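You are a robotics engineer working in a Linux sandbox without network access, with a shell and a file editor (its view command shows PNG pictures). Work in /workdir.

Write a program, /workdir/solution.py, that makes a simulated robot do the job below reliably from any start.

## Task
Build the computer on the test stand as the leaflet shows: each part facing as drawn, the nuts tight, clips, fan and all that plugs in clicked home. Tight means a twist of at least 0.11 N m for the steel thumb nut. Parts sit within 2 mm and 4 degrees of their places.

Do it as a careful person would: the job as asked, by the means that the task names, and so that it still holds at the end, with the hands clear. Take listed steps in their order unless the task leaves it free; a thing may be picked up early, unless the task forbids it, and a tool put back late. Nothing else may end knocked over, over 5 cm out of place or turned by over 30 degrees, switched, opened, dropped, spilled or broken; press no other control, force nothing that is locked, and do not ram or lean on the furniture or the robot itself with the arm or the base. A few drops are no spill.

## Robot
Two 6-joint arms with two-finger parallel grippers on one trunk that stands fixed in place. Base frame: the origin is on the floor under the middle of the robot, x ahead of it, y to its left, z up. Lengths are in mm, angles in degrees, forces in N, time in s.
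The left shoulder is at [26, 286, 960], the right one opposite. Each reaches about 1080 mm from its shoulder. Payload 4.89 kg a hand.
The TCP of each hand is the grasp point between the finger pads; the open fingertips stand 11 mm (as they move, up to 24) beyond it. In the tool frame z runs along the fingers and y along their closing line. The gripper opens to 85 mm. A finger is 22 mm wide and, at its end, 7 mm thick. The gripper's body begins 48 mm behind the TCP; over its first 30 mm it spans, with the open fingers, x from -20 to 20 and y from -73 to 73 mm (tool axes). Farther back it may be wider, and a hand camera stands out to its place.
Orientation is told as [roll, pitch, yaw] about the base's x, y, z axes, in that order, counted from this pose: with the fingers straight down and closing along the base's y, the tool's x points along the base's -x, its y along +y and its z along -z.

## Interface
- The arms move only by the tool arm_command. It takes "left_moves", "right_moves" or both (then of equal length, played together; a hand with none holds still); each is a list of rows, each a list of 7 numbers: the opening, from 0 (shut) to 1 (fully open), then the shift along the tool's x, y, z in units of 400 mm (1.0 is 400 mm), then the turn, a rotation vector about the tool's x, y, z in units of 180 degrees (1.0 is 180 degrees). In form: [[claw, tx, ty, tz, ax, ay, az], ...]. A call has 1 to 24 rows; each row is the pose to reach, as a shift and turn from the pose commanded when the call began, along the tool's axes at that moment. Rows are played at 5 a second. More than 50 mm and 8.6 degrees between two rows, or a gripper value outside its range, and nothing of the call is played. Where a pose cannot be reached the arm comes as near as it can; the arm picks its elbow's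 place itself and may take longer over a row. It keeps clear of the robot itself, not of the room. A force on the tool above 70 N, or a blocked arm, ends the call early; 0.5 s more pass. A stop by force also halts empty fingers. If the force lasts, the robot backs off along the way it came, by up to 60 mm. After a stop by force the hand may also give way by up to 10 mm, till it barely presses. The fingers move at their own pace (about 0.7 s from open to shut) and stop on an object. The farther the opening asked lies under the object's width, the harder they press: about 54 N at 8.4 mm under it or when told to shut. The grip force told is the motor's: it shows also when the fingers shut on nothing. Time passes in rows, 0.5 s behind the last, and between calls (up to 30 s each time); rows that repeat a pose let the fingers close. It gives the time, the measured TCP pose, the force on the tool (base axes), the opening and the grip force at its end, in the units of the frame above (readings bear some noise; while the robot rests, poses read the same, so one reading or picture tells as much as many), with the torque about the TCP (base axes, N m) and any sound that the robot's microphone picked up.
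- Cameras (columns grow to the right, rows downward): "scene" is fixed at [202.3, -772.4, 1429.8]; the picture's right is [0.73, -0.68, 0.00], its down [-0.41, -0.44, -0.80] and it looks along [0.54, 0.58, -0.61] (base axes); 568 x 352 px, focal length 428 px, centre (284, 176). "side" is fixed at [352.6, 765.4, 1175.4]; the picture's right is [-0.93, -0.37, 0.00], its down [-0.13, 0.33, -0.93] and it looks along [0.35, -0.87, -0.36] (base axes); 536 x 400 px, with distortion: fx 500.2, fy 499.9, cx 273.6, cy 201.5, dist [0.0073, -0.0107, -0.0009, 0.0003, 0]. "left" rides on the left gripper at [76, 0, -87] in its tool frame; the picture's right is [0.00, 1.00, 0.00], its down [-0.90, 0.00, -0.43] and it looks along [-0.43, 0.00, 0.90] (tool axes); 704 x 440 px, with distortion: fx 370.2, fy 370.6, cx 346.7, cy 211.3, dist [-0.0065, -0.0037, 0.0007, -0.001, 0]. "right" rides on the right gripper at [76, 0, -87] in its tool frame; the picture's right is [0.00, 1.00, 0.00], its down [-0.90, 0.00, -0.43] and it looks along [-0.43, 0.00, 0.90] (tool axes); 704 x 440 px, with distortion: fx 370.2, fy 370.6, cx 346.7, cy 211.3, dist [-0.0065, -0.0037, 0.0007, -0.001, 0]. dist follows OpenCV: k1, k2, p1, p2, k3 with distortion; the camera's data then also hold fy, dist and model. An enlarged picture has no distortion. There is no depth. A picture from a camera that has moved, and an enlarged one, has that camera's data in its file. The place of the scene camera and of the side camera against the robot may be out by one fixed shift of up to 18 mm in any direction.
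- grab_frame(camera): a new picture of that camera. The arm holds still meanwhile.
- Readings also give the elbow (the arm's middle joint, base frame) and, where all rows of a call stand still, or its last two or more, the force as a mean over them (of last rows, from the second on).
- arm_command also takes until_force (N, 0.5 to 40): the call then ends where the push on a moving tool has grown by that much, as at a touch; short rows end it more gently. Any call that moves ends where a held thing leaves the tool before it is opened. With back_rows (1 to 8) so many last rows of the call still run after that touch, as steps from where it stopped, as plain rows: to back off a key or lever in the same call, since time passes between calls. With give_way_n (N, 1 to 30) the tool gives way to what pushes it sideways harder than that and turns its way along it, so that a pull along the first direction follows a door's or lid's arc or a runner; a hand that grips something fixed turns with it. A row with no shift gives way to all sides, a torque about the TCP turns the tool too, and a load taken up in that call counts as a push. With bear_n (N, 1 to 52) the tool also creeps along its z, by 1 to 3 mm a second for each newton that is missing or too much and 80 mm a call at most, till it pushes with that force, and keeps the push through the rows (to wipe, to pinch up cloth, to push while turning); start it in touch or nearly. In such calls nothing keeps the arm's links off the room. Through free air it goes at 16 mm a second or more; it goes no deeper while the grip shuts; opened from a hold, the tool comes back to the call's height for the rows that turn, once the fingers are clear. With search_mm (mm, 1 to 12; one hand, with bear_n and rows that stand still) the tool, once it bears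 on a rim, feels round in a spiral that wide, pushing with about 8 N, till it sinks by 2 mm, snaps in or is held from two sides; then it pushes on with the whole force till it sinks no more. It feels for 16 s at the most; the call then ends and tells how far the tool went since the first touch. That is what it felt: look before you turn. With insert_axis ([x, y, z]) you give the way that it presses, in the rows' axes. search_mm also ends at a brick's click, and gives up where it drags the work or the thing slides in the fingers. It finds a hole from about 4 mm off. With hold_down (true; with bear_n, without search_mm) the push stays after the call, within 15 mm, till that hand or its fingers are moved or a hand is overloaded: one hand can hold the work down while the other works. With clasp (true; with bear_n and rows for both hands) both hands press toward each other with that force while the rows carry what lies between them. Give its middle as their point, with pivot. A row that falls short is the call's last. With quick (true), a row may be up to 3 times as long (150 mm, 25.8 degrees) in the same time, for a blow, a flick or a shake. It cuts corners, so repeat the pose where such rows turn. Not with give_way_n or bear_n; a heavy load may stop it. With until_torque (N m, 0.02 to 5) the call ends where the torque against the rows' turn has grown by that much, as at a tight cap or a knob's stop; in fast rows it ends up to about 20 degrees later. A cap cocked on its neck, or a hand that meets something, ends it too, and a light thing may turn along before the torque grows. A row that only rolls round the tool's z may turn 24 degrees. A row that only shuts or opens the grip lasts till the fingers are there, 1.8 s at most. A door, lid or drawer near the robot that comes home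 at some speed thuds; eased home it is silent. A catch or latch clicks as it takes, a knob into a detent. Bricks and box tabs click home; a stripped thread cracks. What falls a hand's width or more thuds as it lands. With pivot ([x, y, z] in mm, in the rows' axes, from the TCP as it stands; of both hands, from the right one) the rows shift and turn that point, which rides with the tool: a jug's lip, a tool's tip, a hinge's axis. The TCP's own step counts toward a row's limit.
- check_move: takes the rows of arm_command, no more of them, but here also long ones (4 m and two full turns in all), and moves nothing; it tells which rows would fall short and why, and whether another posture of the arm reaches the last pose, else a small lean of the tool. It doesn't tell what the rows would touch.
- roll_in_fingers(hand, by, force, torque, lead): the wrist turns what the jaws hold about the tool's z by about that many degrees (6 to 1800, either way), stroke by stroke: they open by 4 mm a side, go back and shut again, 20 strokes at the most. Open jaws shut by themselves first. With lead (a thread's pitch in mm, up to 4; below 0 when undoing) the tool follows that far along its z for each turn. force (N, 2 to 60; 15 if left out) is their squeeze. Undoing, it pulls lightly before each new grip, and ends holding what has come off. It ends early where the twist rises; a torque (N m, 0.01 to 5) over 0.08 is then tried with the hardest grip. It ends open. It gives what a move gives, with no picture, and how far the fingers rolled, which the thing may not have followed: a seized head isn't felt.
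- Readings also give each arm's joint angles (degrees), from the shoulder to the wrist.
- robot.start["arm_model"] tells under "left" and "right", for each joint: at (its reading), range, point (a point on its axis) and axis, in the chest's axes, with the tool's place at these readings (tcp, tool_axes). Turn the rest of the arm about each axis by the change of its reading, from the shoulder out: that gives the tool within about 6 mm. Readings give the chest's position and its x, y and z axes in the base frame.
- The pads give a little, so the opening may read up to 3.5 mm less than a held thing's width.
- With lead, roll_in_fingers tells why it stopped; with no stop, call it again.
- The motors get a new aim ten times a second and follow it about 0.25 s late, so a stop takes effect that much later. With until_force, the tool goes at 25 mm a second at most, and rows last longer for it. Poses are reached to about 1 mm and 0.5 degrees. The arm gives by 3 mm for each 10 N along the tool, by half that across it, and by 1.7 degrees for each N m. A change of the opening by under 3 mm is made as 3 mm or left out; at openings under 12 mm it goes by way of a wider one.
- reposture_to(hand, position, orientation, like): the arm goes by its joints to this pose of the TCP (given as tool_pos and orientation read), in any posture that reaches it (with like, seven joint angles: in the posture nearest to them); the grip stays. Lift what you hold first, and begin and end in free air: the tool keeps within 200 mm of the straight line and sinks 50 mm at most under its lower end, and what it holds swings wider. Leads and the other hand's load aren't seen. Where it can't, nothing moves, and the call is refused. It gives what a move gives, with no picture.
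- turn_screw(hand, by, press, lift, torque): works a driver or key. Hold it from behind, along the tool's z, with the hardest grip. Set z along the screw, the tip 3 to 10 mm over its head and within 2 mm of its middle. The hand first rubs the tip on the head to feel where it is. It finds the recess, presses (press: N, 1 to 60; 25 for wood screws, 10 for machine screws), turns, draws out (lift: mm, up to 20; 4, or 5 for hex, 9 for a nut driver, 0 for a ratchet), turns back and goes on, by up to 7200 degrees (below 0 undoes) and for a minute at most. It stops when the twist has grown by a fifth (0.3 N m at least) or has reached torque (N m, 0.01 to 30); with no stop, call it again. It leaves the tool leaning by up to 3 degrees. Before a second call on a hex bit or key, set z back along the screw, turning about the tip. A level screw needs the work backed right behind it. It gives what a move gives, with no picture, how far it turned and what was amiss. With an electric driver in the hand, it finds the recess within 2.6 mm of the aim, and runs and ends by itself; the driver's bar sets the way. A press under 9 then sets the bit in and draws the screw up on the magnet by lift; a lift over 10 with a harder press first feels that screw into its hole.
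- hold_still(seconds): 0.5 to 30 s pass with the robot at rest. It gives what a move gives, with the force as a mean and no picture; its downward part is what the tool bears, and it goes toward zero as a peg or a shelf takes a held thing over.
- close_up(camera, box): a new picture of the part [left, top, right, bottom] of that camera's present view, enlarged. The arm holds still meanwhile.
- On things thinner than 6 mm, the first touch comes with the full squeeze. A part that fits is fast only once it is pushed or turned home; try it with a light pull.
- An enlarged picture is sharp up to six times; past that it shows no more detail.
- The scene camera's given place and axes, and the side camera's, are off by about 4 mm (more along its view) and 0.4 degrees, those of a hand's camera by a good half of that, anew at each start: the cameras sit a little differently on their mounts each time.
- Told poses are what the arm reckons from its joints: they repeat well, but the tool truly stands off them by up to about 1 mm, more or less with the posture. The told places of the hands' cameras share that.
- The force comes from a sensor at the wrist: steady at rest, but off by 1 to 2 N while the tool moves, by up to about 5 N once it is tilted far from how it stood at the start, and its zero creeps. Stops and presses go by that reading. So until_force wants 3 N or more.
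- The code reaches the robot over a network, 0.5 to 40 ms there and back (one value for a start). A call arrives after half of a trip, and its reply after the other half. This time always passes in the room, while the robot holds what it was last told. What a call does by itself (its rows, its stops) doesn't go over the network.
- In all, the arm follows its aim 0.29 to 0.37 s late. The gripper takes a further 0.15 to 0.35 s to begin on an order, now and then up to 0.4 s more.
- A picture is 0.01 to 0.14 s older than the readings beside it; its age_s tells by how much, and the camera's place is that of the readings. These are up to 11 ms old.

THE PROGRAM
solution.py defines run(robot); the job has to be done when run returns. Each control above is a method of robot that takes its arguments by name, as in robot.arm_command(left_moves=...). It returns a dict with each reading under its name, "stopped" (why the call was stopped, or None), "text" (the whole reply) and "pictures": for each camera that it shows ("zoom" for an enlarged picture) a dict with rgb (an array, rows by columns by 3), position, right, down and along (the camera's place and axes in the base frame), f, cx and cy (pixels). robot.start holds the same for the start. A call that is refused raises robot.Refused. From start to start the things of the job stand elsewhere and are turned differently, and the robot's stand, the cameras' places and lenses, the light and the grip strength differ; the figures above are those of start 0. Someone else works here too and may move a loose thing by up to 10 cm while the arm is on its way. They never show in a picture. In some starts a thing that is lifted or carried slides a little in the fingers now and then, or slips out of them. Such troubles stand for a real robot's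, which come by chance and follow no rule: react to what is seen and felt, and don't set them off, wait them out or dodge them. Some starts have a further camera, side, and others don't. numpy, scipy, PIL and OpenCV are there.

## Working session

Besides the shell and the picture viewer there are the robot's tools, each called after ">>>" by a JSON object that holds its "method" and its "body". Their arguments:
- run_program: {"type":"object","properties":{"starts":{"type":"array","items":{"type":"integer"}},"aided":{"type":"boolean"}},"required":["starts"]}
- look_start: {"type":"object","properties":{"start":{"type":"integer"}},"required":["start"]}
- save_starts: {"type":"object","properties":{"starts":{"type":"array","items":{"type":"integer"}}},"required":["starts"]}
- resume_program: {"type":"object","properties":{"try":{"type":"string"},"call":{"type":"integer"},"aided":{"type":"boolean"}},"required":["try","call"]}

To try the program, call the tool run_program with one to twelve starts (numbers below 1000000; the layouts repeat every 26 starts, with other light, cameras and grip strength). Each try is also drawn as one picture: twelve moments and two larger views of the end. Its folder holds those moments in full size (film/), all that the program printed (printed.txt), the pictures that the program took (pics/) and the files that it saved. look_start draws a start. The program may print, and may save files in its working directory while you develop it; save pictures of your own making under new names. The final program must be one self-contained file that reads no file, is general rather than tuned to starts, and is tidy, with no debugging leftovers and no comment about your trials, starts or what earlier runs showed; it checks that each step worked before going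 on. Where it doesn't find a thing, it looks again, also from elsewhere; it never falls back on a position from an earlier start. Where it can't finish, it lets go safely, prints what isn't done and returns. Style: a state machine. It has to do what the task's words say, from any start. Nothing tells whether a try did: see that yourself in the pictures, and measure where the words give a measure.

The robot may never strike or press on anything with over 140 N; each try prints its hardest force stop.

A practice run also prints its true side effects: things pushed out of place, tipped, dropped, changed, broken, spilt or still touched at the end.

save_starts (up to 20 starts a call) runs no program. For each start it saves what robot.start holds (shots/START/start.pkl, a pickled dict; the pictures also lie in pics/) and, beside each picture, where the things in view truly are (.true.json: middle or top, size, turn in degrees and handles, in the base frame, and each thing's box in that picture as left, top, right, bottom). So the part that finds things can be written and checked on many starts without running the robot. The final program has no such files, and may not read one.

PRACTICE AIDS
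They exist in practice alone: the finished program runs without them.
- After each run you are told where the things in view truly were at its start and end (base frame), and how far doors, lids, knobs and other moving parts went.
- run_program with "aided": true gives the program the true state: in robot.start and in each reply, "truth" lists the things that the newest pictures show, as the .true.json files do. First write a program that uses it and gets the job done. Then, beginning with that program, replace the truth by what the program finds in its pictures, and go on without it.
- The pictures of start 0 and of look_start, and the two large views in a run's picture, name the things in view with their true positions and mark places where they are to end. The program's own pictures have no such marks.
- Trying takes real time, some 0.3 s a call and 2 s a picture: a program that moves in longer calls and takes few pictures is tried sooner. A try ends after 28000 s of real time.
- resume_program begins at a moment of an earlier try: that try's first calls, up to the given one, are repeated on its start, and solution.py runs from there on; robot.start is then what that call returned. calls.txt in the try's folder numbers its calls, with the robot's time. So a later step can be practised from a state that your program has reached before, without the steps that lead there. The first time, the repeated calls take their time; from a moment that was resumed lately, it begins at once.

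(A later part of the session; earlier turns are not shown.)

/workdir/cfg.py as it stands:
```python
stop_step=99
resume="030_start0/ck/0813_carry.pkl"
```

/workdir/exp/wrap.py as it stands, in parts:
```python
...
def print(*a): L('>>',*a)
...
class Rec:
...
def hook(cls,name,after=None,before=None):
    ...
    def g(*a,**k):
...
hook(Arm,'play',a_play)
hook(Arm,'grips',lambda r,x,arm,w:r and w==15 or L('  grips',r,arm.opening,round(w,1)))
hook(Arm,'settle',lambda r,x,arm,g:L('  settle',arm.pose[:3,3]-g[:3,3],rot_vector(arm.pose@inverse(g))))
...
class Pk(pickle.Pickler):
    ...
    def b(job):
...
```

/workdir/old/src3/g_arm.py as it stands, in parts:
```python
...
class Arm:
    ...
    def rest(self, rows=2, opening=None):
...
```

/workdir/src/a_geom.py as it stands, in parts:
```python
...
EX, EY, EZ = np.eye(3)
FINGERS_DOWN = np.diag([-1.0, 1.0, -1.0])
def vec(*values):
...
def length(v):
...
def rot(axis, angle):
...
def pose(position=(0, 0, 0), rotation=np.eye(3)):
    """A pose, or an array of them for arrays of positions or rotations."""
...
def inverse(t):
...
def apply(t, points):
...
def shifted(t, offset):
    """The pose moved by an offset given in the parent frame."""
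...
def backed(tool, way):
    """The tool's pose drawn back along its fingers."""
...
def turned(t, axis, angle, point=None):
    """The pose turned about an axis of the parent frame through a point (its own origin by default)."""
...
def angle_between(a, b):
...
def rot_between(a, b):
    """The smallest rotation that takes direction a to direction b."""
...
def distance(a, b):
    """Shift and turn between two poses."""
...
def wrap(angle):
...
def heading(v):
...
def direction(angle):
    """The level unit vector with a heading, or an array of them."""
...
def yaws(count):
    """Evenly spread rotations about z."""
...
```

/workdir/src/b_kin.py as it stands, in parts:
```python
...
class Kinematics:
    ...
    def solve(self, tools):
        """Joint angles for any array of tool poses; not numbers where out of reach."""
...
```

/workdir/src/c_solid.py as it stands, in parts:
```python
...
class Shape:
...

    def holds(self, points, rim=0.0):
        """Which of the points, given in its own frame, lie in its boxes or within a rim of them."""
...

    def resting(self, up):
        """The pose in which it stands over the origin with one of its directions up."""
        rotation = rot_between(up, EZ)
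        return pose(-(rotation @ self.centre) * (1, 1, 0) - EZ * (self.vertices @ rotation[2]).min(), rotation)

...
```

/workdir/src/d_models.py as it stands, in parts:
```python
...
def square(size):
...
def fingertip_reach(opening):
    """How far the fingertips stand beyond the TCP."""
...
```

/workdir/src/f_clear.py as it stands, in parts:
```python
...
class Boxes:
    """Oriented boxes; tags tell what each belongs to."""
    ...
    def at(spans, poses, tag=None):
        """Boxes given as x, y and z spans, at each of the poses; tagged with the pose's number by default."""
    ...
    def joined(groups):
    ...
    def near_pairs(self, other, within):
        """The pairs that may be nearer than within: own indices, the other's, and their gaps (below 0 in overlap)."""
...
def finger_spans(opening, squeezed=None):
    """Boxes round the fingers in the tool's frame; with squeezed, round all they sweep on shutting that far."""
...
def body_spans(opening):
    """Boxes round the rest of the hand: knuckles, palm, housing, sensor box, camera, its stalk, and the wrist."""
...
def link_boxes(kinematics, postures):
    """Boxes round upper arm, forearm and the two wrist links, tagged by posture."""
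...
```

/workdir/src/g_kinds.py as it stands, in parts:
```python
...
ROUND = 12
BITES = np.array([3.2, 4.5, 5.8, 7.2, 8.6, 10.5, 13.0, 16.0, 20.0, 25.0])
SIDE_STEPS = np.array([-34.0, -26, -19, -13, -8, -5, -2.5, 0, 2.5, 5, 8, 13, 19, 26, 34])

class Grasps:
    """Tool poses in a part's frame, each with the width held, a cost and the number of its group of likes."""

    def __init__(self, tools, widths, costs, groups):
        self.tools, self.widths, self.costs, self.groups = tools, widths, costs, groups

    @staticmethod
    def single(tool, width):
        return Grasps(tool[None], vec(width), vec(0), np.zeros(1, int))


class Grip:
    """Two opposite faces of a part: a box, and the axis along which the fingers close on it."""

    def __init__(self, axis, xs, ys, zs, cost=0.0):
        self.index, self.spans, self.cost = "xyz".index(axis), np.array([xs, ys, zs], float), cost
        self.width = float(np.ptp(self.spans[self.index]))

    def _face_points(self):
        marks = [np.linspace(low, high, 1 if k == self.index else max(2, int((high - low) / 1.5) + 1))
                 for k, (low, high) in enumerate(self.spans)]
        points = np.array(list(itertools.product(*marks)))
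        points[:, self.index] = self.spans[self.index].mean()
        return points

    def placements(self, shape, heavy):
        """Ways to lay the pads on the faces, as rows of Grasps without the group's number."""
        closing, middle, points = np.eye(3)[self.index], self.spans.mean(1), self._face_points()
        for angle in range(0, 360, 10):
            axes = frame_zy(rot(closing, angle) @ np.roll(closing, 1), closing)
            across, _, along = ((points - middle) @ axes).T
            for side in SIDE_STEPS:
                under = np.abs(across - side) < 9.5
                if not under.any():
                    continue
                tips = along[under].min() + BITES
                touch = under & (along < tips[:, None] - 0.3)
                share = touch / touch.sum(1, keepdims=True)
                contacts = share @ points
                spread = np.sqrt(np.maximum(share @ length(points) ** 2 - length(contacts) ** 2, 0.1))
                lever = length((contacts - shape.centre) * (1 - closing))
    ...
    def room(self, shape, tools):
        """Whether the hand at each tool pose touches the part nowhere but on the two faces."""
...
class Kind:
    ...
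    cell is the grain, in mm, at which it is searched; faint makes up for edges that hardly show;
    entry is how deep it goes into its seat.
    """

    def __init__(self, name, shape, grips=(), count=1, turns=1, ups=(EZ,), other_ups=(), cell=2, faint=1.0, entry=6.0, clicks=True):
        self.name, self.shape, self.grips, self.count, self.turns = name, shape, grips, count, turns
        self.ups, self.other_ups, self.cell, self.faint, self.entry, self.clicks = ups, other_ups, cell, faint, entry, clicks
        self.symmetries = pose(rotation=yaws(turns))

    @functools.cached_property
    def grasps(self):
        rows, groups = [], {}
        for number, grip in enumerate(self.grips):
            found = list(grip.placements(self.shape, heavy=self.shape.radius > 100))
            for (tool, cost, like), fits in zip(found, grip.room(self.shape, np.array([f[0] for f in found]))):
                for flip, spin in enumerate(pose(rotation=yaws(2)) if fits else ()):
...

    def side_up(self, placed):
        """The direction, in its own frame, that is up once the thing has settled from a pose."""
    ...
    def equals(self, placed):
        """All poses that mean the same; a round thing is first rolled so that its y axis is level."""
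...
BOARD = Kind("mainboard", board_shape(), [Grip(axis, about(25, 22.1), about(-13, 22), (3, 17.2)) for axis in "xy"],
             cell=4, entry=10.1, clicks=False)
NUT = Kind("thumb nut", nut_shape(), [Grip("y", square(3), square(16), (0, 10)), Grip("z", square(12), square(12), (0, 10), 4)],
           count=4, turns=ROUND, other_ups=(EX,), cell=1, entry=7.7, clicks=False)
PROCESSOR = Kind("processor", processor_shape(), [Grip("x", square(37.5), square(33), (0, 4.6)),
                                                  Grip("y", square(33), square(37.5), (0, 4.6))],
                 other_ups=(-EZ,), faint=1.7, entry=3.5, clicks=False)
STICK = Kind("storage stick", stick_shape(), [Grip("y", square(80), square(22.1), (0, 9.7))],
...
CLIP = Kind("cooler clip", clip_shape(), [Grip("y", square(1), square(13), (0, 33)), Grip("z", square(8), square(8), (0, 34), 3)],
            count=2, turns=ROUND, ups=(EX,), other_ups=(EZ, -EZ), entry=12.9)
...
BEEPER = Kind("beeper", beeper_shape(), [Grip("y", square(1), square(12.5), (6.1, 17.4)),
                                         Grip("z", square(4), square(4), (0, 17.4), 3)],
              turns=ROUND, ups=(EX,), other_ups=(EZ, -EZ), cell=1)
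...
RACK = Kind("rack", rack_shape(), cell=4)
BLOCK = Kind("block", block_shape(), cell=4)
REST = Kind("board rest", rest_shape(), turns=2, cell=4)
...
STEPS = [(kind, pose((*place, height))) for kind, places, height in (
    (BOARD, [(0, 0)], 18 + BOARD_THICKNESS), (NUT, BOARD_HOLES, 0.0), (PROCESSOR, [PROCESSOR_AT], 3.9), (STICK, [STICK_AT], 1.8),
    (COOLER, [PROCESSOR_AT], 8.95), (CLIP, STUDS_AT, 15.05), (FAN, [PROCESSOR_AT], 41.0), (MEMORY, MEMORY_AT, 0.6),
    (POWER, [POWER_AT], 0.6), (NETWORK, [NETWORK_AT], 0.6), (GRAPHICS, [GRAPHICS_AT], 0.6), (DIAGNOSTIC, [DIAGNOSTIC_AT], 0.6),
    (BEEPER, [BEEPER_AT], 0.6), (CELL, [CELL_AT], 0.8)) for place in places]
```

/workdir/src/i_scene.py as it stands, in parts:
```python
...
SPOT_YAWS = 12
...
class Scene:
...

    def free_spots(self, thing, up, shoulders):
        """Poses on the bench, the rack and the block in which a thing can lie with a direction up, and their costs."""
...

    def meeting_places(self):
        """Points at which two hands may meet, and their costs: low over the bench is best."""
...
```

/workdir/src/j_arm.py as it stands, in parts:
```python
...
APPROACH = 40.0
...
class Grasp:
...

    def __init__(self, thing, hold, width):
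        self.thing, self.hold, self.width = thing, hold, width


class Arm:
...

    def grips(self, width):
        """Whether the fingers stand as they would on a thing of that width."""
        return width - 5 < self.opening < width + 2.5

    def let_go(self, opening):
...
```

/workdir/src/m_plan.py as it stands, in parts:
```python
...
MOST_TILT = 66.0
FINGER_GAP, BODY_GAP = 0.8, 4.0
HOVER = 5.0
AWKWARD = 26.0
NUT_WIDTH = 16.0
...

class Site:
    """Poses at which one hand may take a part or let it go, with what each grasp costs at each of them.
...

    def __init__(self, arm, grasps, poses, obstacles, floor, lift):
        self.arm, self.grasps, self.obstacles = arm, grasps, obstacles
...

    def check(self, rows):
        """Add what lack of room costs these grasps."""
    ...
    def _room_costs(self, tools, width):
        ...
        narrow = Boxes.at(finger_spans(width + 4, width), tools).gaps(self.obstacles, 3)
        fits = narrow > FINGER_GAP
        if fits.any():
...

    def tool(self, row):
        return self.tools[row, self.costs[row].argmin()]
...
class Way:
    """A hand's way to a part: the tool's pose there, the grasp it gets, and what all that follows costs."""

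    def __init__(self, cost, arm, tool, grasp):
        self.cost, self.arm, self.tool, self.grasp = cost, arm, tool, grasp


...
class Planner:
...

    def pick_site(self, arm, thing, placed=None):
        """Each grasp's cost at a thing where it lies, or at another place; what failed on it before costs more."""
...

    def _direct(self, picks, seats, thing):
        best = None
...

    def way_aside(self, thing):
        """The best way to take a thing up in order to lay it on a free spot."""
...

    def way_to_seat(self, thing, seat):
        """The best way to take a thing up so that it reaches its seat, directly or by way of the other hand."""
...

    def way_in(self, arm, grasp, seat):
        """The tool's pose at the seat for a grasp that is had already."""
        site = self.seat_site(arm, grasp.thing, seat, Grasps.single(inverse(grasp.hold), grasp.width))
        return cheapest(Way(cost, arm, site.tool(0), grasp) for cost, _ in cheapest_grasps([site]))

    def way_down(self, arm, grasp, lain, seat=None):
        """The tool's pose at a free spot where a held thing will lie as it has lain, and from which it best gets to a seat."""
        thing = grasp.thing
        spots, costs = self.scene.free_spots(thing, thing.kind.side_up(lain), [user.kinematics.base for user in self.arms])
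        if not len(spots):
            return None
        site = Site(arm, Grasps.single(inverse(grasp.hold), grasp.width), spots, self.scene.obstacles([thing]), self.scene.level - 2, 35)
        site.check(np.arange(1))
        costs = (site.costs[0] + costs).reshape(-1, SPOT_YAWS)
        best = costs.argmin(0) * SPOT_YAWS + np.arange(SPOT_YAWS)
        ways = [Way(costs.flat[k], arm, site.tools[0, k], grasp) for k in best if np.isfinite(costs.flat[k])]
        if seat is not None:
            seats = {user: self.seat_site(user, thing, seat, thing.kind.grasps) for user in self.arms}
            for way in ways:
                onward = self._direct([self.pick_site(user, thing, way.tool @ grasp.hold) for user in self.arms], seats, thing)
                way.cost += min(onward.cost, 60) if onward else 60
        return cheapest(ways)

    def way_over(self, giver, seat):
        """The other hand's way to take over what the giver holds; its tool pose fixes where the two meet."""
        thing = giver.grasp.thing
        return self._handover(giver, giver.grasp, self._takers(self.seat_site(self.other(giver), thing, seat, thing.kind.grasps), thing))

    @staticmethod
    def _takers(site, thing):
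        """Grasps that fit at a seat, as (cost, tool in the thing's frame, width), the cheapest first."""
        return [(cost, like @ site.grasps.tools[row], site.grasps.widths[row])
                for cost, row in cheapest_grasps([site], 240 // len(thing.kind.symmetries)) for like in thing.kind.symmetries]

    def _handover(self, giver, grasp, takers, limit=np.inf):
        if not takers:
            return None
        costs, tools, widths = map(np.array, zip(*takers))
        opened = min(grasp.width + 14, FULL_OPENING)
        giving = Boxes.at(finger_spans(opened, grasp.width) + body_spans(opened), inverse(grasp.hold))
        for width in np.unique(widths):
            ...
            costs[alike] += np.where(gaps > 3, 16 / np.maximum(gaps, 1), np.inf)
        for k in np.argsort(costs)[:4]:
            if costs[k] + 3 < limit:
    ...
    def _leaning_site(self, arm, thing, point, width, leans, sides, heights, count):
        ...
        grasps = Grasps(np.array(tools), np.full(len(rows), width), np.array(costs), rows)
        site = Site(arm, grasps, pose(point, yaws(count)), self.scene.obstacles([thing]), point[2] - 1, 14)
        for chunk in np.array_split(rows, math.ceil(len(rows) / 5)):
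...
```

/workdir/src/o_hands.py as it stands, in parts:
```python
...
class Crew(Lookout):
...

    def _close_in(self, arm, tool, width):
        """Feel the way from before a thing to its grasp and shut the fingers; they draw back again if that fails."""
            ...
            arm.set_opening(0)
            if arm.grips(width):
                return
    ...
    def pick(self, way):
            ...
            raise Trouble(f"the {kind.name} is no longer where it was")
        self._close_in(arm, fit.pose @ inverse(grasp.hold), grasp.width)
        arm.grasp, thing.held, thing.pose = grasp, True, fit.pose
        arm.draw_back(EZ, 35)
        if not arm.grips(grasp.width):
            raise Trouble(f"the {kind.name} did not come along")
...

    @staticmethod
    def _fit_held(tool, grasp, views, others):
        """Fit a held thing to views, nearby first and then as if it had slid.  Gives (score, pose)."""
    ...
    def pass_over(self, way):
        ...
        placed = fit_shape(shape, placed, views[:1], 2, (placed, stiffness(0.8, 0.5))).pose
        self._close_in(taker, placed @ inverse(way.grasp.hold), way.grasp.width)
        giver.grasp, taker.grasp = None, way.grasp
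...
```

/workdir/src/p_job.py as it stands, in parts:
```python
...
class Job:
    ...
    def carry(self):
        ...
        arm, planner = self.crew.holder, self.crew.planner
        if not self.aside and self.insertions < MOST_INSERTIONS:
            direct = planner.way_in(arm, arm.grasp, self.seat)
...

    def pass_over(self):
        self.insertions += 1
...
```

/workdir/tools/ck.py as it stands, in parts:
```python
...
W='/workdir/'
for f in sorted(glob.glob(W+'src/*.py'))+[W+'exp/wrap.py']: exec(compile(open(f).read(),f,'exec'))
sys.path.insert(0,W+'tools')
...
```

```bash
cd /workdir; cp -r src old/src_ctx9; python - <<'E'
import sys; sys.path.insert(0,'tools'); from ed import *
# ---- shapes
sub('c_solid.py','''    def holds(self, points, rim=0.0):''','''    @functools.cached_property
    def wire(self):
        """Points along all edges, about a millimetre apart."""
        return np.concatenate([np.linspace(a, b, int(length(b - a)) + 2) for a, b in self.edge_ends])

    def holds(self, points, rim=0.0):''')
sub('c_solid.py','''    def resting(self, up):
        """The pose in which it stands over the origin with one of its directions up."""
        rotation = rot_between(up, EZ)
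''','''    def resting(self, up):
        """The pose in which it stands over the origin with a direction of its own up."""
        rotation = rot_between(up, EZ)
''')
# ---- kinds
sub('g_kinds.py','BITES = np.array([3.2,','BITES = np.array([2.2, 3.2,')
between('g_kinds.py','class Grasps:','class Grip:','''class Grasps:
    """Tool poses in a part's frame, each with the width held, a cost and the number of its group of likes.

    Exact grasps lay the pads flat on two faces, so that the part keeps its pose as they shut.
    """

    def __init__(self, tools, widths, costs, groups, exact=True):
        self.tools, self.widths, self.costs, self.groups, self.exact = tools, widths, costs, groups, exact

    @staticmethod
    def single(tool, width):
        return Grasps(tool[None], vec(width), vec(0), np.zeros(1, int))

    @staticmethod
    def either_way(rows, exact=True):
        """From rows of (tool, width, cost, what makes it like others), with the hand either way round."""
        groups = {}
        rows = [(tool @ spin, width, cost, groups.setdefault((like, flip), len(groups)))
                for tool, width, cost, like in rows for flip, spin in enumerate(pose(rotation=yaws(2)))]
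        return Grasps(*map(np.array, zip(*rows)), exact) if rows else None


def rough_grasps(shape, placed):
    """Pinches across a thing as it lies, with level pads that may stand askew to its sides; or None."""
    points, middle = apply(placed, shape.wire), apply(placed, shape.centre)
    low, high = points[:, 2].min(), points[:, 2].max()
    sides = [heading(axis) for axis in placed[:3, :3].T if abs(axis[2]) < 0.8]
    shifts = [shift for shift in (0, 5, -5, 11, -11, 18, -18, 28, -28, 40, -40) if abs(shift) < 0.8 * shape.radius]
    rows = []
    for side, skew, lean in itertools.product(sides, (0, 8, -8, 16, -16, 24, -24), range(-50, 51, 10)):
        axes = rot(EZ, side + skew + 90) @ rot(EY, lean) @ FINGERS_DOWN
        for shift, height in itertools.product(shifts, {low + 1.2, max(low + 1.2, high - 7), max(low + 1.2, high - 14)}):
            tips = middle * (1, 1, 0) + shift * direction(side + skew + 90) + EZ * (height + 11 * abs(axes[2, 0]))
            local = (points - tips) @ axes
            maybe, surely = (local[(np.abs(local[:, 0]) < half) & (local[:, 2] < depth)] for half, depth in ((12, 0.5), (9, -2)))
            if len(surely) < 8:
                continue
            ends = surely[:, 1].min(), surely[:, 1].max()
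            contacts = np.array([surely[np.abs(surely[:, 1] - end) < 0.8].mean(0) for end in ends])
            width, doubt = np.ptp(maybe[:, 1]), np.ptp(maybe[:, 1]) - np.ptp(ends)
            slant = length((contacts[1] - contacts[0]) * (1, 0, 1)) / max(np.ptp(ends), 1)
            lever = length((tips + axes @ contacts.mean(0) - middle)[:2])
            if 8 < width < 78 and doubt < 5 and slant < 0.45:
                tool = pose(tips + axes @ (0, maybe[:, 1].min() + width / 2, -fingertip_reach(width)), axes)
                cost = 6 + abs(skew) / 6 + doubt + 6 * slant + lever / 8 + 8 / -contacts[:, 2].max()
                rows.append((inverse(placed) @ tool, 2.0 * math.ceil(width / 2), cost, (side, skew, lean)))
    return Grasps.either_way(rows, exact=False)


''')
between('g_kinds.py','''        rows, groups = [], {}
        for number, grip''','''    def side_up''','''        rows = []
        for number, grip in enumerate(self.grips):
            found = list(grip.placements(self.shape, heavy=self.shape.radius > 100))
            fitting = itertools.compress(found, grip.room(self.shape, np.array([tool for tool, _, _ in found])))
            rows += [(tool, grip.width, cost, (number, like)) for tool, cost, like in fitting]
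        return Grasps.either_way(rows)

''')
sub('g_kinds.py','''[Grip("x", square(37.5), square(33), (0, 4.6)),
                                                  Grip("y", square(33), square(37.5), (0, 4.6))],
                 other_ups=(-EZ,), faint=1.7, entry=3.5, clicks=False)''','''[Grip("x", square(37.5), square(33), (0, 2.4)),
                                                  Grip("y", square(33), square(37.5), (0, 2.4)),
                                                  Grip("x", square(33.1), square(33), (1.7, 4.6), 3),
                                                  Grip("y", square(33), square(33.1), (1.7, 4.6), 3)],
                 other_ups=(-EZ,), faint=1.7, entry=3.5, clicks=False, drop=1.5)''')
sub('g_kinds.py','''    entry is how deep it goes into its seat.
    """

    def __init__(self, name, shape, grips=(), count=1, turns=1, ups=(EZ,), other_ups=(), cell=2, faint=1.0, entry=6.0, clicks=True):
        self.name, self.shape, self.grips, self.count, self.turns = name, shape, grips, count, turns
        self.ups, self.other_ups, self.cell, self.faint, self.entry, self.clicks = ups, other_ups, cell, faint, entry, clicks
''','''    entry is how deep it goes into its seat, and drop how far short of that the fingers may let it go.
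    """

    def __init__(self, name, shape, grips=(), count=1, turns=1, ups=(EZ,), other_ups=(), cell=2, faint=1.0,
                 entry=6.0, clicks=True, drop=0.0):
        self.name, self.shape, self.grips, self.count, self.turns = name, shape, grips, count, turns
        self.ups, self.other_ups, self.cell, self.faint = ups, other_ups, cell, faint
        self.entry, self.clicks, self.drop = entry, clicks, drop
''')
sub('g_kinds.py','count=4, turns=ROUND, other_ups=(EX,), cell=1, entry=7.7, clicks=False)','count=4, turns=ROUND, other_ups=(EX,), cell=1, entry=7.7, clicks=False, drop=3.5)')
sub('g_kinds.py','''                if not under.any():
                    continue
''','''                if not under.any():
                    continue
''')
# ---- arm
sub('j_arm.py','''    def __init__(self, thing, hold, width):
        self.thing, self.hold, self.width = thing, hold, width
''','''    def __init__(self, thing, hold, width, exact=True):
        self.thing, self.hold, self.width, self.exact = thing, hold, width, exact
''')
sub('j_arm.py','''    def grips(self, width):
        """Whether the fingers stand as they would on a thing of that width."""
        return width - 5 < self.opening < width + 2.5
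''','''    def grips(self, width, exact=True):
        """Whether the fingers stand as they would on a thing of that width; one that lay askew may have turned."""
        return (width if exact else 0.7 * width) - 5 < self.opening < width + 2.5
''')
# ---- planner
between('m_plan.py','''    def __init__(self, arm, grasps, poses, obstacles, floor, lift):''','''    def check(self, rows):''','''    def __init__(self, arm, grasps, poses, obstacles, floor, lift, retreat, gap=FINGER_GAP):
        self.arm, self.grasps, self.obstacles, self.retreat, self.gap = arm, grasps, obstacles, retreat, gap
        self.tools = poses @ grasps.tools[:, None]
        tilts = angle_between(self.tools[..., :3, 2], -EZ)
        usable = (tilts < MOST_TILT) & (fingertip_heights(self.tools, grasps.widths[:, None]) > floor + gap)
        tools = self.tools[usable]
        ease = np.min([arm.kinematics.ease(t) for t in (tools, shifted(tools, EZ * lift), backed(tools, retreat))], 0)
        self.costs = np.full(tilts.shape, np.inf)
        self.costs[usable] = np.where(ease > JOINT_MARGIN, (tilts[usable] / 25) ** 2 + 12 / np.maximum(ease, 1), np.inf)
        self.checked = np.zeros(len(tilts), bool)

''')
between('m_plan.py','''        fits = narrow > FINGER_GAP''','''    def tool(self, row):''','''        fits = narrow > self.gap
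        if fits.any():
            tools, narrow, roomy = tools[fits], narrow[fits], min(width + 13, FULL_OPENING)
            wide = Boxes.at(finger_spans(roomy), tools).gaps(self.obstacles, 1)
            body = Boxes.joined([Boxes.at(body_spans(roomy), tools)] + [
                link_boxes(self.arm.kinematics, self.arm.kinematics.solve(t)) for t in (tools, backed(tools, self.retreat))])
            body = body.gaps(self.obstacles, 12)
            cramped = 4 / np.maximum(narrow, 0.8) + 8 * np.maximum(0.8 - narrow, 0) + 1.5 * (wide < 0.5)
            costs[fits] = np.where(body > BODY_GAP, cramped + 12 / np.maximum(body, 1), np.inf)
        return costs

''')
sub('m_plan.py','''class Site:''','''def fingertip_heights(tools, widths):
    """How high the lowest corner of the fingertips stands at each tool pose."""
    x, y, z, height = np.moveaxis(tools[..., 2, :], -1, 0)
    return height + z * fingertip_reach(widths) - 11 * np.abs(x) - (widths / 2 + 9) * np.abs(y)


class Site:''')
sub('m_plan.py','FINGER_GAP, BODY_GAP = 0.8, 4.0','FINGER_GAP, GRAZING_GAP, BODY_GAP = 0.6, -0.4, 4.0')
sub('m_plan.py','AWKWARD = 26.0','AWKWARD, DEAD_END = 26.0, 60.0')
between('m_plan.py','''    def pick_site(self''','''    def _direct(''','''    def pick_site(self, arm, thing, placed=None, rough=None):
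        """Each grasp's cost at a thing where it lies, or at another place; what failed on it before costs more."""
        poses = thing.pose[None] if rough else thing.kind.equals(thing.pose if placed is None else placed)
        site = Site(arm, rough or thing.kind.grasps, poses, self.scene.obstacles([thing]), self.scene.level, LIFT, APPROACH,
                    GRAZING_GAP if rough else FINGER_GAP)
        for tool in thing.failed_grasps:
            shift, turn = distance(site.tools, tool)
            site.costs += 5 * np.exp(-(shift / 8) ** 2 - (turn / 25) ** 2)
        return site

    def seat_site(self, arm, thing, seat, grasps, gap=FINGER_GAP):
        kind, rise = thing.kind, thing.kind.entry + HOVER + 8
        return Site(arm, grasps, shifted(seat, kind.drop * EZ) @ kind.symmetries, self.scene.obstacles([thing]),
                    seat[2, 3] - 45, rise - kind.drop, rise, gap)

    @staticmethod
    def _way(cost, site, row, thing):
        grasps = site.grasps
        return Way(cost, site.arm, site.tool(row), Grasp(thing, inverse(grasps.tools[row]), grasps.widths[row], grasps.exact))

''')
between('m_plan.py','''    def way_aside(self''','''    def way_to_seat(''','''    def _way_aside(self, thing, rough):
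        picks = [self.pick_site(arm, thing, rough=rough) for arm in self.arms]
        ways = [self._way(cost, site, row, thing) for site in picks for cost, row in cheapest_grasps([site], 10)]
        return next((way for way in sorted(ways, key=lambda way: way.cost) if self.way_down(way.arm, way.grasp, way.tool @ way.grasp.hold)), None)

    def way_aside(self, thing):
        """The best way to take a thing up in order to lay it on a free spot; by a rough pinch if need be."""
        way = self._way_aside(thing, None)
        rough = thing.kind is not BOARD and not (way and way.cost < AWKWARD) and rough_grasps(thing.kind.shape, thing.pose)
        return cheapest([way, rough and self._way_aside(thing, rough)])

''')
between('m_plan.py','''    def way_in(self''','''    @staticmethod
    def _takers''','''    def way_in(self, arm, grasp, seat):
        """The tool's pose at the seat for a grasp that is had already."""
        site = self.seat_site(arm, grasp.thing, seat, Grasps.single(inverse(grasp.hold), grasp.width), GRAZING_GAP)
        return cheapest(Way(cost, arm, shifted(site.tool(0), -grasp.thing.kind.drop * EZ), grasp) for cost, _ in cheapest_grasps([site]))

    def way_down(self, arm, grasp, lain, seat=None):
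        """The tool's pose at a free spot where a held thing will lie as it has lain, and from which it best gets to a seat."""
        thing = grasp.thing
        spots, costs = self.scene.free_spots(thing, lain, [user.kinematics.base for user in self.arms])
        if not len(spots):
            return None
        grounds = np.min(spots[:, 2, :3] @ thing.kind.shape.vertices.T, axis=1) + spots[:, 2, 3]
        falls = np.maximum(grounds + 0.3 - fingertip_heights(spots @ inverse(grasp.hold), grasp.width), 0)
        site = Site(arm, Grasps.single(inverse(grasp.hold), grasp.width), shifted(spots, falls[:, None] * EZ),
                    self.scene.obstacles([thing]), self.scene.level, 20, 20, GRAZING_GAP)
        site.check(np.arange(1))
        costs = np.where(falls < 15, site.costs[0] + costs + falls, np.inf).reshape(-1, SPOT_YAWS)
        best = costs.argmin(0) * SPOT_YAWS + np.arange(SPOT_YAWS)
        ways = {k: Way(costs.flat[k], arm, site.tools[0, k], grasp) for k in best if np.isfinite(costs.flat[k])}
        if seat is not None:
            seats = {user: self.seat_site(user, thing, seat, thing.kind.grasps) for user in self.arms}
            for k, way in ways.items():
                picks = [self.pick_site(user, thing, spots[k]) for user in self.arms]
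                onward = self._direct(picks, seats, thing)
                way.cost += min(onward.cost, DEAD_END) if onward else DEAD_END + self._unhandiness(picks, spots[k], seat, thing)
        return cheapest(ways.values())

    @staticmethod
    def _unhandiness(picks, placed, seat, thing):
        """For a thing with no direct way to its seat: how hard it is to take up, or for the board, how far it has yet to turn."""
        if thing.kind is BOARD:
            return distance(placed, seat)[1] / 4
        return min([cost for site in picks for cost, _ in cheapest_grasps([site])] + [DEAD_END])

    def way_over(self, giver, seat, and_back=False):
        """The other hand's way to take over what the giver holds, to fit it or to give it back in a better grasp.

        The way's tool pose fixes where the two hands meet.
        """
        thing = giver.grasp.thing
        takers = self._takers(self.seat_site(giver if and_back else self.other(giver), thing, seat, thing.kind.grasps), thing)
        return self._handover(giver, giver.grasp, self._go_betweens(takers, thing) if and_back and takers else takers)

    def _go_betweens(self, takers, thing):
        """Grasps from which one of the takers can take over, in the takers' form."""
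        grasps = thing.kind.grasps
        order = np.argsort(grasps.costs)
        rows = order[np.unique(grasps.groups[order], return_index=True)[1]]
        tools, widths = grasps.tools[rows], grasps.widths[rows]
        onward = [cost + self._crowding(Grasp(thing, inverse(tool), width), tools, widths) for cost, tool, width in takers[:24:3]]
        return list(zip(grasps.costs[rows] + np.min(onward, 0), tools, widths))

    @staticmethod
    def _crowding(grasp, tools, widths):
        """What nearness to a hand in a grasp costs a second hand at tool poses in the thing's frame."""
        opened, costs = min(grasp.width + 14, FULL_OPENING), np.zeros(len(tools))
        first = Boxes.at(finger_spans(opened, grasp.width) + body_spans(opened), inverse(grasp.hold))
        for width in np.unique(widths):
            alike = widths == width
            gaps = Boxes.at(finger_spans(width + 14, width) + body_spans(width + 14), tools[alike]).gaps(first, 12)
            costs[alike] = np.where(gaps > 3, 16 / np.maximum(gaps, 1), np.inf)
        return costs

''')
between('m_plan.py','''        opened = min(grasp.width + 14, FULL_OPENING)
        giving = Boxes''','''        for k in np.argsort(costs)[:4]:''','''        costs += self._crowding(grasp, tools, widths)
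''')
sub('m_plan.py','self.scene.obstacles([thing]), point[2] - 1, 14)','self.scene.obstacles([thing]), point[2] - 1, 14, 14)')
sub('m_plan.py','HOVER = 5.0','HOVER, LIFT = 5.0, 35.0')
sub('o_hands.py','arm.draw_back(EZ, 35)','arm.draw_back(EZ, LIFT)')
# ---- scene
between('i_scene.py','''    def free_spots(''','''    def meeting_places''','''    def free_spots(self, thing, lain, shoulders):
        """Poses, in rounds of SPOT_YAWS, in which a thing can lie levelled or as it has lain, and their costs."""
        shape, up = thing.kind.shape, thing.kind.side_up(lain)
        places, costs = self._places_on_rest(thing, lain) if thing.kind is BOARD else self._free_places(thing, shape.resting(up))
        costs = costs + sum(np.maximum(length((places - shoulder)[:, :2]) - 860, 0) / 12 for shoulder in shoulders)
        best = np.argsort(costs)[:min(40, np.isfinite(costs).sum())]
        tilt = angle_between(up, lain[2, :3])
        attitudes = [(shape.resting(up), 0.0)] + [(shape.resting(lain[2, :3]), tilt / 5 - 1.5)] * int(tilt > 2)
        turns = rot(EZ, heading(self.stand.pose[:3, 0])) @ yaws(SPOT_YAWS)
        spots = np.concatenate([(pose(places[best, None], turns) @ attitude).reshape(-1, 4, 4) for attitude, _ in attitudes])
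        costs = np.concatenate([np.repeat(costs[best] + cost, SPOT_YAWS) for _, cost in attitudes])
        if thing.kind is BOARD:
            around = Boxes.joined([Boxes.at(KEEP_OUT[1:], self.stand.pose)] + [t.boxes() for t in self.things if t.kind not in (BOARD, REST)])
            gaps = Boxes.at(shape.hull[:2], spots).gaps(around, 6)
            costs += np.where(gaps > 1, 6 / np.maximum(gaps, 1), np.inf)
        return spots, costs

    def _places_on_rest(self, board, lain):
        """Points on the board's rest, which is under where the board has lain unless it was seen, and their costs."""
        middle = next((rest.centre for rest in self.of_kind(REST)), apply(lain, BOARD.shape.centre))
        shifts = np.array([(x, y, 0) for x in range(-45, 46, 15) for y in range(-45, 46, 15)])
        return middle * (1, 1, 0) + (self.level + REST.shape.high[2]) * EZ + shifts, length(shifts) / 25

    def _free_places(self, thing, attitude):
        """Points on the bench, the rack and the block, and their costs by the room that they leave round a thing."""
        radius = length(apply(attitude, thing.kind.shape.vertices)[:, :2]).max()
        places, rooms = [], []
        for ground in [None] + [holder for holder in self.things if holder.kind in (RACK, BLOCK)]:
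            xs, ys, (_, top) = ground.kind.shape.spans[0] if ground else FREE_BENCH
            axes = [np.linspace(low + 0.8 * radius + 6, high - 0.8 * radius - 6, int((high - low) / 15)) for low, high in (xs, ys)]
            grid = apply((ground or self.stand).pose, list(itertools.product(*axes, [top])))
            around = [Boxes.at(KEEP_OUT[1:], self.stand.pose)] + [t.boxes() for t in self.things if t not in (thing, ground)]
            if ground and radius < 20:
                around.append(Boxes.at(ground.kind.shape.spans[1:], ground.pose))
            if not ground or 1.6 * radius + 12 < min(np.ptp(xs), np.ptp(ys)):
                places.append(grid)
                rooms.append(Boxes.at([((0, 0), (0, 0), (-top, 60))], pose(grid)).gaps(Boxes.joined(around), radius + 32) - radius)
        places, rooms = np.concatenate(places), np.concatenate(rooms)
        costs = 80 / np.maximum(rooms, 1) + length(places - self.stand.pose[:3, 3]) / 200 + 20 * (length((places - thing.centre)[:, :2]) < 50)
        return places, np.where(rooms > 3, costs, np.inf)

''')
E
cat > tools/t_plan2.py <<'E'
from t_plan import *
def deliver(pl,sc,t,seat,out):
    """follows the job's logic with ideal motions"""
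    for n in range(5):
        o=sc.lying_on(t)
        if o:
            w=pl.way_aside(o); out.append(f'[cover {o.kind.name[:4]} {txt(w)}]')
            if w: o.pose=pl.way_down(w.arm,w.grasp,w.tool@w.grasp.hold).tool@w.grasp.hold
        w=pl.way_to_seat(t,seat) or pl.way_aside(t)
        if not w:
            o=sc.nearest_loose(t); w=o and pl.way_aside(o); out.append(f'NONE at{np.round(sc.local(t.centre))}up{np.round(t.pose[2,:3],1)} near {o and o.kind.name[:4]} {txt(w)}')
            if not w: return False
            o.pose=pl.way_down(w.arm,w.grasp,w.tool@w.grasp.hold).tool@w.grasp.hold; continue
        out.append(txt(w)+'R'*(not w.grasp.exact)); arm,g=w.arm,w.grasp; t.pose=w.tool@g.hold; t.held=True
        for k in range(4):
            arm.grasp=g; w=pl.way_on(arm,seat); arm.grasp=None
            if w is None: out.append('STUCK'); return False
            if w.arm is not arm: out.append('over '+txt(w)); arm,g=w.arm,w.grasp; continue
            break
        t.held=False; t.pose=w.tool@g.hold
        if w.seats: out.append('in '+txt(w)); return True
        t.pose=shifted(t.pose,EZ*0); out.append(f'down {txt(w)}{np.round(sc.local(t.centre))}')
    return False
if __name__=='__main__':
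  for s in map(int,sys.argv[1:]):
    sc=scene_of(s); B=sc.stand.pose; sc.things=[t for t in sc.things if not t.loose or not(abs(sc.local(t.centre)[0])<205 and sc.local(t.centre)[1]>112)]
    arms=arms_of(s); pl=Planner(sc,arms); res=[]; t0=time.process_time()
    for t in sc.loose_in(Boxes.at([((-128,128),(-108,108),(0,100))],B),sc.of_kind(BOARD)[0]):
        w=pl.way_aside(t)
        if w: t.pose=pl.way_down(w.arm,w.grasp,w.tool@w.grasp.hold).tool@w.grasp.hold
        if not w or not w.grasp.exact: res.append(f'aside {t.kind.name[:4]} {txt(w)}')
    board=B@STEPS[0][1]
    for kind,seat in [(BOARD,np.eye(4))]+STEPS[1:]:
        C=[t for t in sc.of_kind(kind) if t.loose]
        if not C: continue
        t=C[0]; out=[]; t1=time.process_time(); ok=deliver(pl,sc,t,board@seat,out); t.held=False
        t.pose=board@seat; t.seat=seat
        if kind is NUT:
            x=min(((round(c),a.name[0],st,round(float(angle_between(T[:3,2],-EZ)))) for a in arms for c,T,st in [pl.strokes(a,t)] if c<999),default=None)
            if x is None or x[2]<45: out.append(f'R strokes {x}')
        dt=time.process_time()-t1; x=' '.join(out)
        if not ok or 'R' in x or x.count('over')>1 or (x.count('down')>(kind in(CLIP,BEEPER))) or dt>12: res.append(f'{kind.name[:4]}{"" if ok else " FAIL"} ({dt:.0f}s): '+x)
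    print(s,f'{time.process_time()-t0:.0f}s',' | '.join(res),flush=True)
E
```

```text
(no output)
```

```bash
cd /workdir; export OMP_NUM_THREADS=1; python - <<'E'
import sys; sys.path.insert(0,'tools'); from ed import *
sub('m_plan.py','AWKWARD, DEAD_END = 26.0, 60.0','AWKWARD, DEAD_END = 26.0, 120.0')
sub('m_plan.py','min(onward.cost, DEAD_END) if onward','min(onward.cost, 60) if onward')
sub('m_plan.py','''    """A hand's way to a part: the tool's pose there, the grasp it gets, and what all that follows costs."""

    def __init__(self, cost, arm, tool, grasp):
        self.cost, self.arm, self.tool, self.grasp = cost, arm, tool, grasp
''','''    """A hand's way to a part or with it: the tool's pose at its end, the grasp, and what all that follows costs."""

    def __init__(self, cost, arm, tool, grasp, seats=False):
        self.cost, self.arm, self.tool, self.grasp, self.seats = cost, arm, tool, grasp, seats
''')
sub('m_plan.py','-grasp.thing.kind.drop * EZ), grasp) for','-grasp.thing.kind.drop * EZ), grasp, True) for')
sub('m_plan.py','''    def way_in(self''','''    def way_on(self, arm, seat):
        """Where a held thing goes next on its way to a seat: into it, to the other hand, or down for a better grasp."""
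        grasp = arm.grasp
        passable = grasp.exact and grasp.thing.kind is not BOARD
        way = self.way_in(arm, grasp, seat) if grasp.exact else None
        if passable and not (way and way.cost < AWKWARD):
            way = cheapest([way, self.way_over(arm, seat)])
        way = way or self.way_down(arm, grasp, grasp.thing.pose, seat)
        if passable and not (way and way.cost < DEAD_END):
            return self.way_over(arm, seat, and_back=True) or way
        return way

    def way_in(self''')
between('p_job.py','''        if not self.aside and self.insertions < MOST_INSERTIONS:''','''    def pass_over(self):''','''        if self.aside or self.insertions >= MOST_INSERTIONS:
            self.way = planner.way_down(arm, arm.grasp, self.thing.pose, None if self.aside else self.seat)
        else:
            self.way = planner.way_on(arm, self.seat)
        if not self.way:
            raise Trouble(f"there is no free spot for the {self.thing.kind.name}")
        return State.INSERT if self.way.seats else State.PUT_DOWN if self.way.arm is arm else State.PASS_OVER

''')
sub('o_hands.py','def _close_in(self, arm, tool, width):','def _close_in(self, arm, tool, grasp):')
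sub('o_hands.py','if arm.grips(width):','if arm.grips(grasp.width, grasp.exact):')
sub('o_hands.py','self._close_in(arm, fit.pose @ inverse(grasp.hold), grasp.width)','self._close_in(arm, fit.pose @ inverse(grasp.hold), grasp)')
sub('o_hands.py','if not arm.grips(grasp.width):','if not arm.grips(grasp.width, grasp.exact):')
sub('o_hands.py','placed @ inverse(way.grasp.hold), way.grasp.width)','placed @ inverse(way.grasp.hold), way.grasp)')
s=open('exp/wrap.py').read().replace("hook(Arm,'grips',lambda r,x,arm,w:","hook(Arm,'grips',lambda r,x,arm,w,*a:"); open('exp/wrap.py','w').write(s)
E
cd tools; (python t_plan2.py $(seq 0 2 25) > /tmp/p0.txt 2>&1 & python t_plan2.py $(seq 1 2 25) > /tmp/p1.txt 2>&1; wait); cat /tmp/p0.txt /tmp/p1.txt | sort -n | cut -c1-800
```

```text
0 10s beep FAIL (1s): NONE at[-143.  105.    5.]up[ 1.  0. -0.] near None NONE
1 10s 
2 7s 
3 14s thum (0s): l16/t20/w16 in l4/t21/w16 R strokes (20, 'l', 30, 20) | cool FAIL (2s): NONE at[-414. -181.    8.]up[1.  0.2 0. ] near None NONE | beep FAIL (9s): l12/t1/w17 down l136/t0/w17[  -3. -151.    6.] r9/t0/w12 down r135/t0/w12[ -63. -151.    6.] r9/t0/w12 down r135/t0/w12[  -3. -151.    6.] r9/t0/w12 down r135/t0/w12[ -63. -151.    6.] r9/t0/w12 down r135/t0/w12[  -3. -151.    6.]
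4 9s aside powe NONE | thum (0s): l16/t20/w16 in l4/t20/w16 R strokes (20, 'l', 30, 20) | powe FAIL (0s): NONE at[140.  85.   5.]up[ 1.  0. -0.] near None NONE | grap (2s): r24/t40/w68R down r144/t41/w68[  12. -180.    8.] l18/t10/w57 over r10/t51/w6 in r3/t10/w6
5 9s main (0s): l6/t10/w22 down l32/t10/w22[-321.   23.   28.] l11/t20/w22 in l4/t21/w22 | thum (0s): l15/t20/w16 in l4/t20/w16 R strokes (20, 'l', 30, 20)
6 5s thum (0s): l15/t20/w16 in l4/t20/w16 R strokes (20, 'l', 30, 20) | powe (1s): r23/t40/w56R down r30/t34/w56[ -17. -180.    5.] r22/t60/w52 in r4/t30/w52
7 33s main (0s): l7/t10/w22 down l45/t10/w22[-386.   14.   24.] r17/t40/w22 in r5/t41/w22 | thum FAIL (19s): l6/t0/w16 down l146/t0/w16[-203. -181.   20.] l7/t0/w16 down l144/t0/w16[-261. -181.   17.] l8/t0/w16 down l135/t0/w16[-203. -181.   17.] l8/t0/w16 down l135/t0/w16[-123. -212.    5.] r8/t0/w16 down r135/t0/w16[-203. -181.   17.] R strokes None
8 13s thum (0s): l15/t20/w16 in l4/t21/w16 R strokes (20, 'l', 30, 20) | beep FAIL (9s): r12/t0/w17 down r135/t0/w17[  27. -166.    6.] r9/t0/w12 down r135/t0/w12[ -78. -151.    6.] r9/t0/w12 down r135/t0/w12[  -3. -151.    6.] r9/t0/w12 down r135/t0/w12[ -78. -151.    6.] r9/t0/w12 down r135/t0/w12[  -3. -151.    6.]
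9 19s stor FAIL (1s): NONE at[463.  93.   3.]up[-0. -0.  1.] near powe l19/t40/w18 NONE at[463.  93.   3.]up[-0. -0.  1.] near None NONE | grap (1s): l7/t0/w57 over r13/t56/w13 over l10/t47/w6 in l3/t1/w6 | beep FAIL (9s): l9/t0/w12 down l139/t0/w12[ 147. -225.    6.] l9/t0/w12 down l138/t0/w12[ 207. -225.    6.] l9/t0/w12 down l139/t0/w12[ 147. -225.    6.] l9/t0/w12 down l138/t0/w12[ 207. -225.    6.] l9/t0/w12 down l139/t0/w12[ 147. -225.    6.]
10 14s main (0s): l6/t10/w22 down l32/t10/w22[-319.   22.   28.] l11/t20/w22 in l4/t21/w22 | thum (0s): l14/t20/w16 in l4/t21/w16 R strokes (20, 'l', 30, 20) | beep FAIL (9s): r8/t11/w12 down r137/t10/w12[ -63. -151.    6.] r9/t0/w12 down r135/t0/w12[  12. -151.    6.] r9/t0/w12 down r135/t0/w12[ -48. -151.    6.] r9/t0/w12 down r135/t0/w12[  12. -151.    6.] r9/t0/w12 down r135/t0/w12[ -48. -151.    6.]
11 7s 
12 6s thum (0s): l15/t20/w16 in l4/t20/w16 R strokes (20, 'l', 30, 20) | powe (1s): r14/t20/w36R down r30/t20/w36[  -2. -180.    5.] r24/t56/w52 in r6/t40/w52
13 8s thum (0s): l15/t20/w16 in l4/t20/w16 R strokes (20, 'l', 30, 20) | beep (4s): l8/t5/w12 down l135/t5/w12[ -33. -151.    7.] r8/t5/w12 down r34/t5/w12[-108. -151.    7.] r28/t65/w12 in r4/t30/w12
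14 7s 
15 5s powe (1s): r17/t30/w38R down r31/t30/w38[  70. -208.    5.] r24/t57/w52 in r6/t40/w52
16 13s thum (0s): l14/t20/w16 in l4/t21/w16 R strokes (20, 'l', 30, 20) | thum (7s): l7/t0/w16 down l40/t0/w16[-292. -168.   24.] r23/t30/w16 in r9/t60/w16
17 6s thum (0s): l14/t20/w16 in l4/t20/w16 R strokes (20, 'l', 30, 20)
18 4s thum (0s): l16/t20/w16 in l4/t20/w16 R strokes (20, 'l', 30, 20)
19 6s 
20 9s thum (0s): l16/t20/w16 in l4/t20/w16 R strokes (20, 'l', 30, 20) | beep (4s): r10/t20/w12 down r137/t20/w12[  -3. -151.    6.] r9/t0/w12 down r34/t0/w12[ -62. -151.    6.] r27/t60/w12 in r4/t30/w12
21 4s thum (0s): l14/t20/w16 in l4/t20/w16 R strokes (20, 'l', 30, 20)
22 6s thum (0s): l16/t20/w16 in l4/t20/w16 R strokes (20, 'l', 30, 20) | powe (1s): r15/t10/w36R down r30/t10/w36[  12. -180.    5.] r24/t56/w52 in r6/t40/w52
23 11s thum (0s): l15/t20/w16 in l4/t20/w16 R strokes (20, 'l', 30, 20)
24 5s thum (0s): l14/t20/w16 in l4/t20/w16 R strokes (20, 'l', 30, 20)
25 4s thum (0s): l14/t20/w16 in l4/t20/w16 R strokes (21, 'l', 30, 20) | netw (1s): r22/t40/w40R down r136/t40/w40[  12. -187.    4.] l17/t4/w44 over r9/t41/w72 in r3/t0/w72
```

```bash
cd /workdir/tools; export OMP_NUM_THREADS=1; cat > /tmp/b.py <<'E'
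import sys; sys.path.insert(0,'/workdir/tools')
from t_plan import *
s=8; sc=scene_of(s); B=sc.stand.pose; arms=arms_of(s); pl=Planner(sc,arms); board=B@STEPS[0][1]
for kind,seat in [(BOARD,np.eye(4))]+STEPS[1:17]:
    C=[t for t in sc.of_kind(kind) if t.loose]
    if C: C[0].pose=C[0].seat=board@seat
t=sc.of_kind(BEEPER)[0]; G=BEEPER.grasps; ang=np.round(angle_between(G.tools[:,:3,2],-EZ))
for a in arms:
    site=pl.seat_site(a,t,board@STEPS[17][1],G); reach=np.isfinite(site.costs.min(1))
    for c in np.array_split(np.arange(len(site.checked)),50): site.check(c)
    tot=site.costs.min(1)+G.costs
    print(a.name,[(int(x),int(((ang==x)&(G.widths<13)).sum()),int(reach[(ang==x)&(G.widths<13)].sum()),round(float(tot[ang==x].min()),1)) for x in range(0,70,10)])
for x in (40,50,60):
    k=np.flatnonzero((ang==x)&(G.widths<13)); tips=G.tools[k,:3,3]+G.tools[k,:3,2]*fingertip_reach(12.5); c=np.min([tips[:,2]+sg*11*G.tools[k,2,0] for sg in(1,-1)],0); j=np.argsort(-c)[:6:2]; print(x,np.round(tips[j],1).tolist(),c[j].round(1),G.costs[k[j]].round(1))
E
python /tmp/b.py
```

```text
left [(0, 112, 0, inf), (10, 224, 224, 10.5), (20, 224, 224, 11.2), (30, 240, 240, 12.7), (40, 236, 236, 13.5), (50, 240, 240, 15.2), (60, 236, 236, 17.6)]
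right [(0, 112, 112, 8.0), (10, 224, 224, 8.8), (20, 224, 224, 10.1), (30, 240, 240, 12.2), (40, 236, 236, 13.4), (50, 240, 240, 15.1), (60, 236, 236, 18.0)]
40 [[5.2, 0.0, 18.0], [-5.2, 0.0, 18.0], [-6.0, 0.0, 17.0]] [10.9 10.9  9.9] [12.8 12.8 10. ]
50 [[-4.5, 0.0, 18.4], [4.5, 0.0, 18.4], [-5.5, 0.0, 17.6]] [10.  10.   9.1] [12.1 12.1  8.9]
60 [[-3.9, 0.0, 18.7], [3.9, 0.0, 18.7], [-5.1, 0.0, 18.1]] [9.2 9.2 8.5] [10.8 10.8  8.6]
```

```bash
cd /workdir; export OMP_NUM_THREADS=1; python - <<'E'
import sys; sys.path.insert(0,'tools'); from ed import *
sub('g_kinds.py','''Grip("z", square(4), square(4), (0, 17.4), 3)],''','''Grip("y", square(1), square(5), (1, 6.1), 1),
                                         Grip("z", square(4), square(4), (0, 17.4), 3)],''')
E
cat > /tmp/b.py <<'E'
import sys; sys.path.insert(0,'/workdir/tools')
from t_plan import *
s=3; sc=scene_of(s); B=sc.stand.pose; arms=arms_of(s); pl=Planner(sc,arms); board=B@STEPS[0][1]
t=min(sc.of_kind(CLIP),key=lambda t:sc.local(t.centre)[0]); print(sc.local(t.centre),[(o.kind.name,np.round(sc.local(o.centre))) for o in sc.near(t.centre,40,t)])
for a in arms:
    site=pl.pick_site(a,t); ok=np.isfinite(site.costs); T=site.tools[ok]; print(a.name,ok.sum(),cheapest_grasps([site]))
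    if not len(T): continue
    T=T[np.argsort(site.costs[ok])[:300:60]]
    for tt in (T,backed(T,40)):
        q=a.kinematics.solve(tt); b=link_boxes(a.kinematics,q); i,j,g=b.near_pairs(site.obstacles,5); print(q[0].round(),[(int(x)//len(T),int(y),round(z)) for x,y,z in zip(i,j,g) if z<5])
w=pl.way_aside(t); print(txt(w))
E
python /tmp/b.py; cd tools; python t_plan2.py 8 9 10 13 20 | sed 's/thum (0s)[^|]*|//' | cut -c1-500
```

```text
[-414.31970044 -180.53151796    8.30591806] [('block', array([-285., -160.,    8.]))]
left 7960 [(np.float64(6.495859280205695), np.int64(1584))]
[ -0.  39.  98. 136.  90. -29.] []
[ -0.  35.  97. 132.  90. -29.] []
right 620 [(np.float64(7.365950220282249), np.int64(1423))]
[ 39.  71.  36. 116.  86. -22.] []
[ 39.  67.  38. 114.  86. -22.] []
l6/t0/w13
8 17s  beep FAIL (9s): r12/t0/w17 down r135/t0/w17[  27. -166.    6.] r9/t0/w12 down r135/t0/w12[ -78. -151.    6.] r9/t0/w12 down r135/t0/w12[  -3. -151.    6.] r9/t0/w12 down r135/t0/w12[ -78. -151.    6.] r9/t0/w12 down r135/t0/w12[  -3. -151.    6.]
9 17s stor FAIL (1s): NONE at[463.  93.   3.]up[-0. -0.  1.] near powe l19/t40/w18 NONE at[463.  93.   3.]up[-0. -0.  1.] near None NONE | grap (1s): l7/t0/w57 over r13/t56/w13 over l10/t47/w6 in l3/t1/w6 | beep FAIL (9s): l9/t0/w12 down l139/t0/w12[ 147. -225.    6.] l9/t0/w12 down l138/t0/w12[ 207. -225.    6.] l9/t0/w12 down l139/t0/w12[ 147. -225.    6.] l9/t0/w12 down l138/t0/w12[ 207. -225.    6.] l9/t0/w12 down l139/t0/w12[ 147. -225.    6.]
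10 14s main (0s): l6/t10/w22 down l32/t10/w22[-319.   22.   28.] l11/t20/w22 in l4/t21/w22 |  beep FAIL (9s): r8/t11/w12 down r137/t10/w12[ -63. -151.    6.] r9/t0/w12 down r135/t0/w12[  12. -151.    6.] r9/t0/w12 down r135/t0/w12[ -48. -151.    6.] r9/t0/w12 down r135/t0/w12[  12. -151.    6.] r9/t0/w12 down r135/t0/w12[ -48. -151.    6.]
13 8s  beep (4s): l8/t5/w12 down l135/t5/w12[ -33. -151.    7.] r8/t5/w12 down r34/t5/w12[-108. -151.    7.] r28/t65/w12 in r4/t30/w12
20 10s  beep (4s): r10/t20/w12 down r137/t20/w12[  -3. -151.    6.] r9/t0/w12 down r34/t0/w12[ -62. -151.    6.] r27/t60/w12 in r4/t30/w12
```

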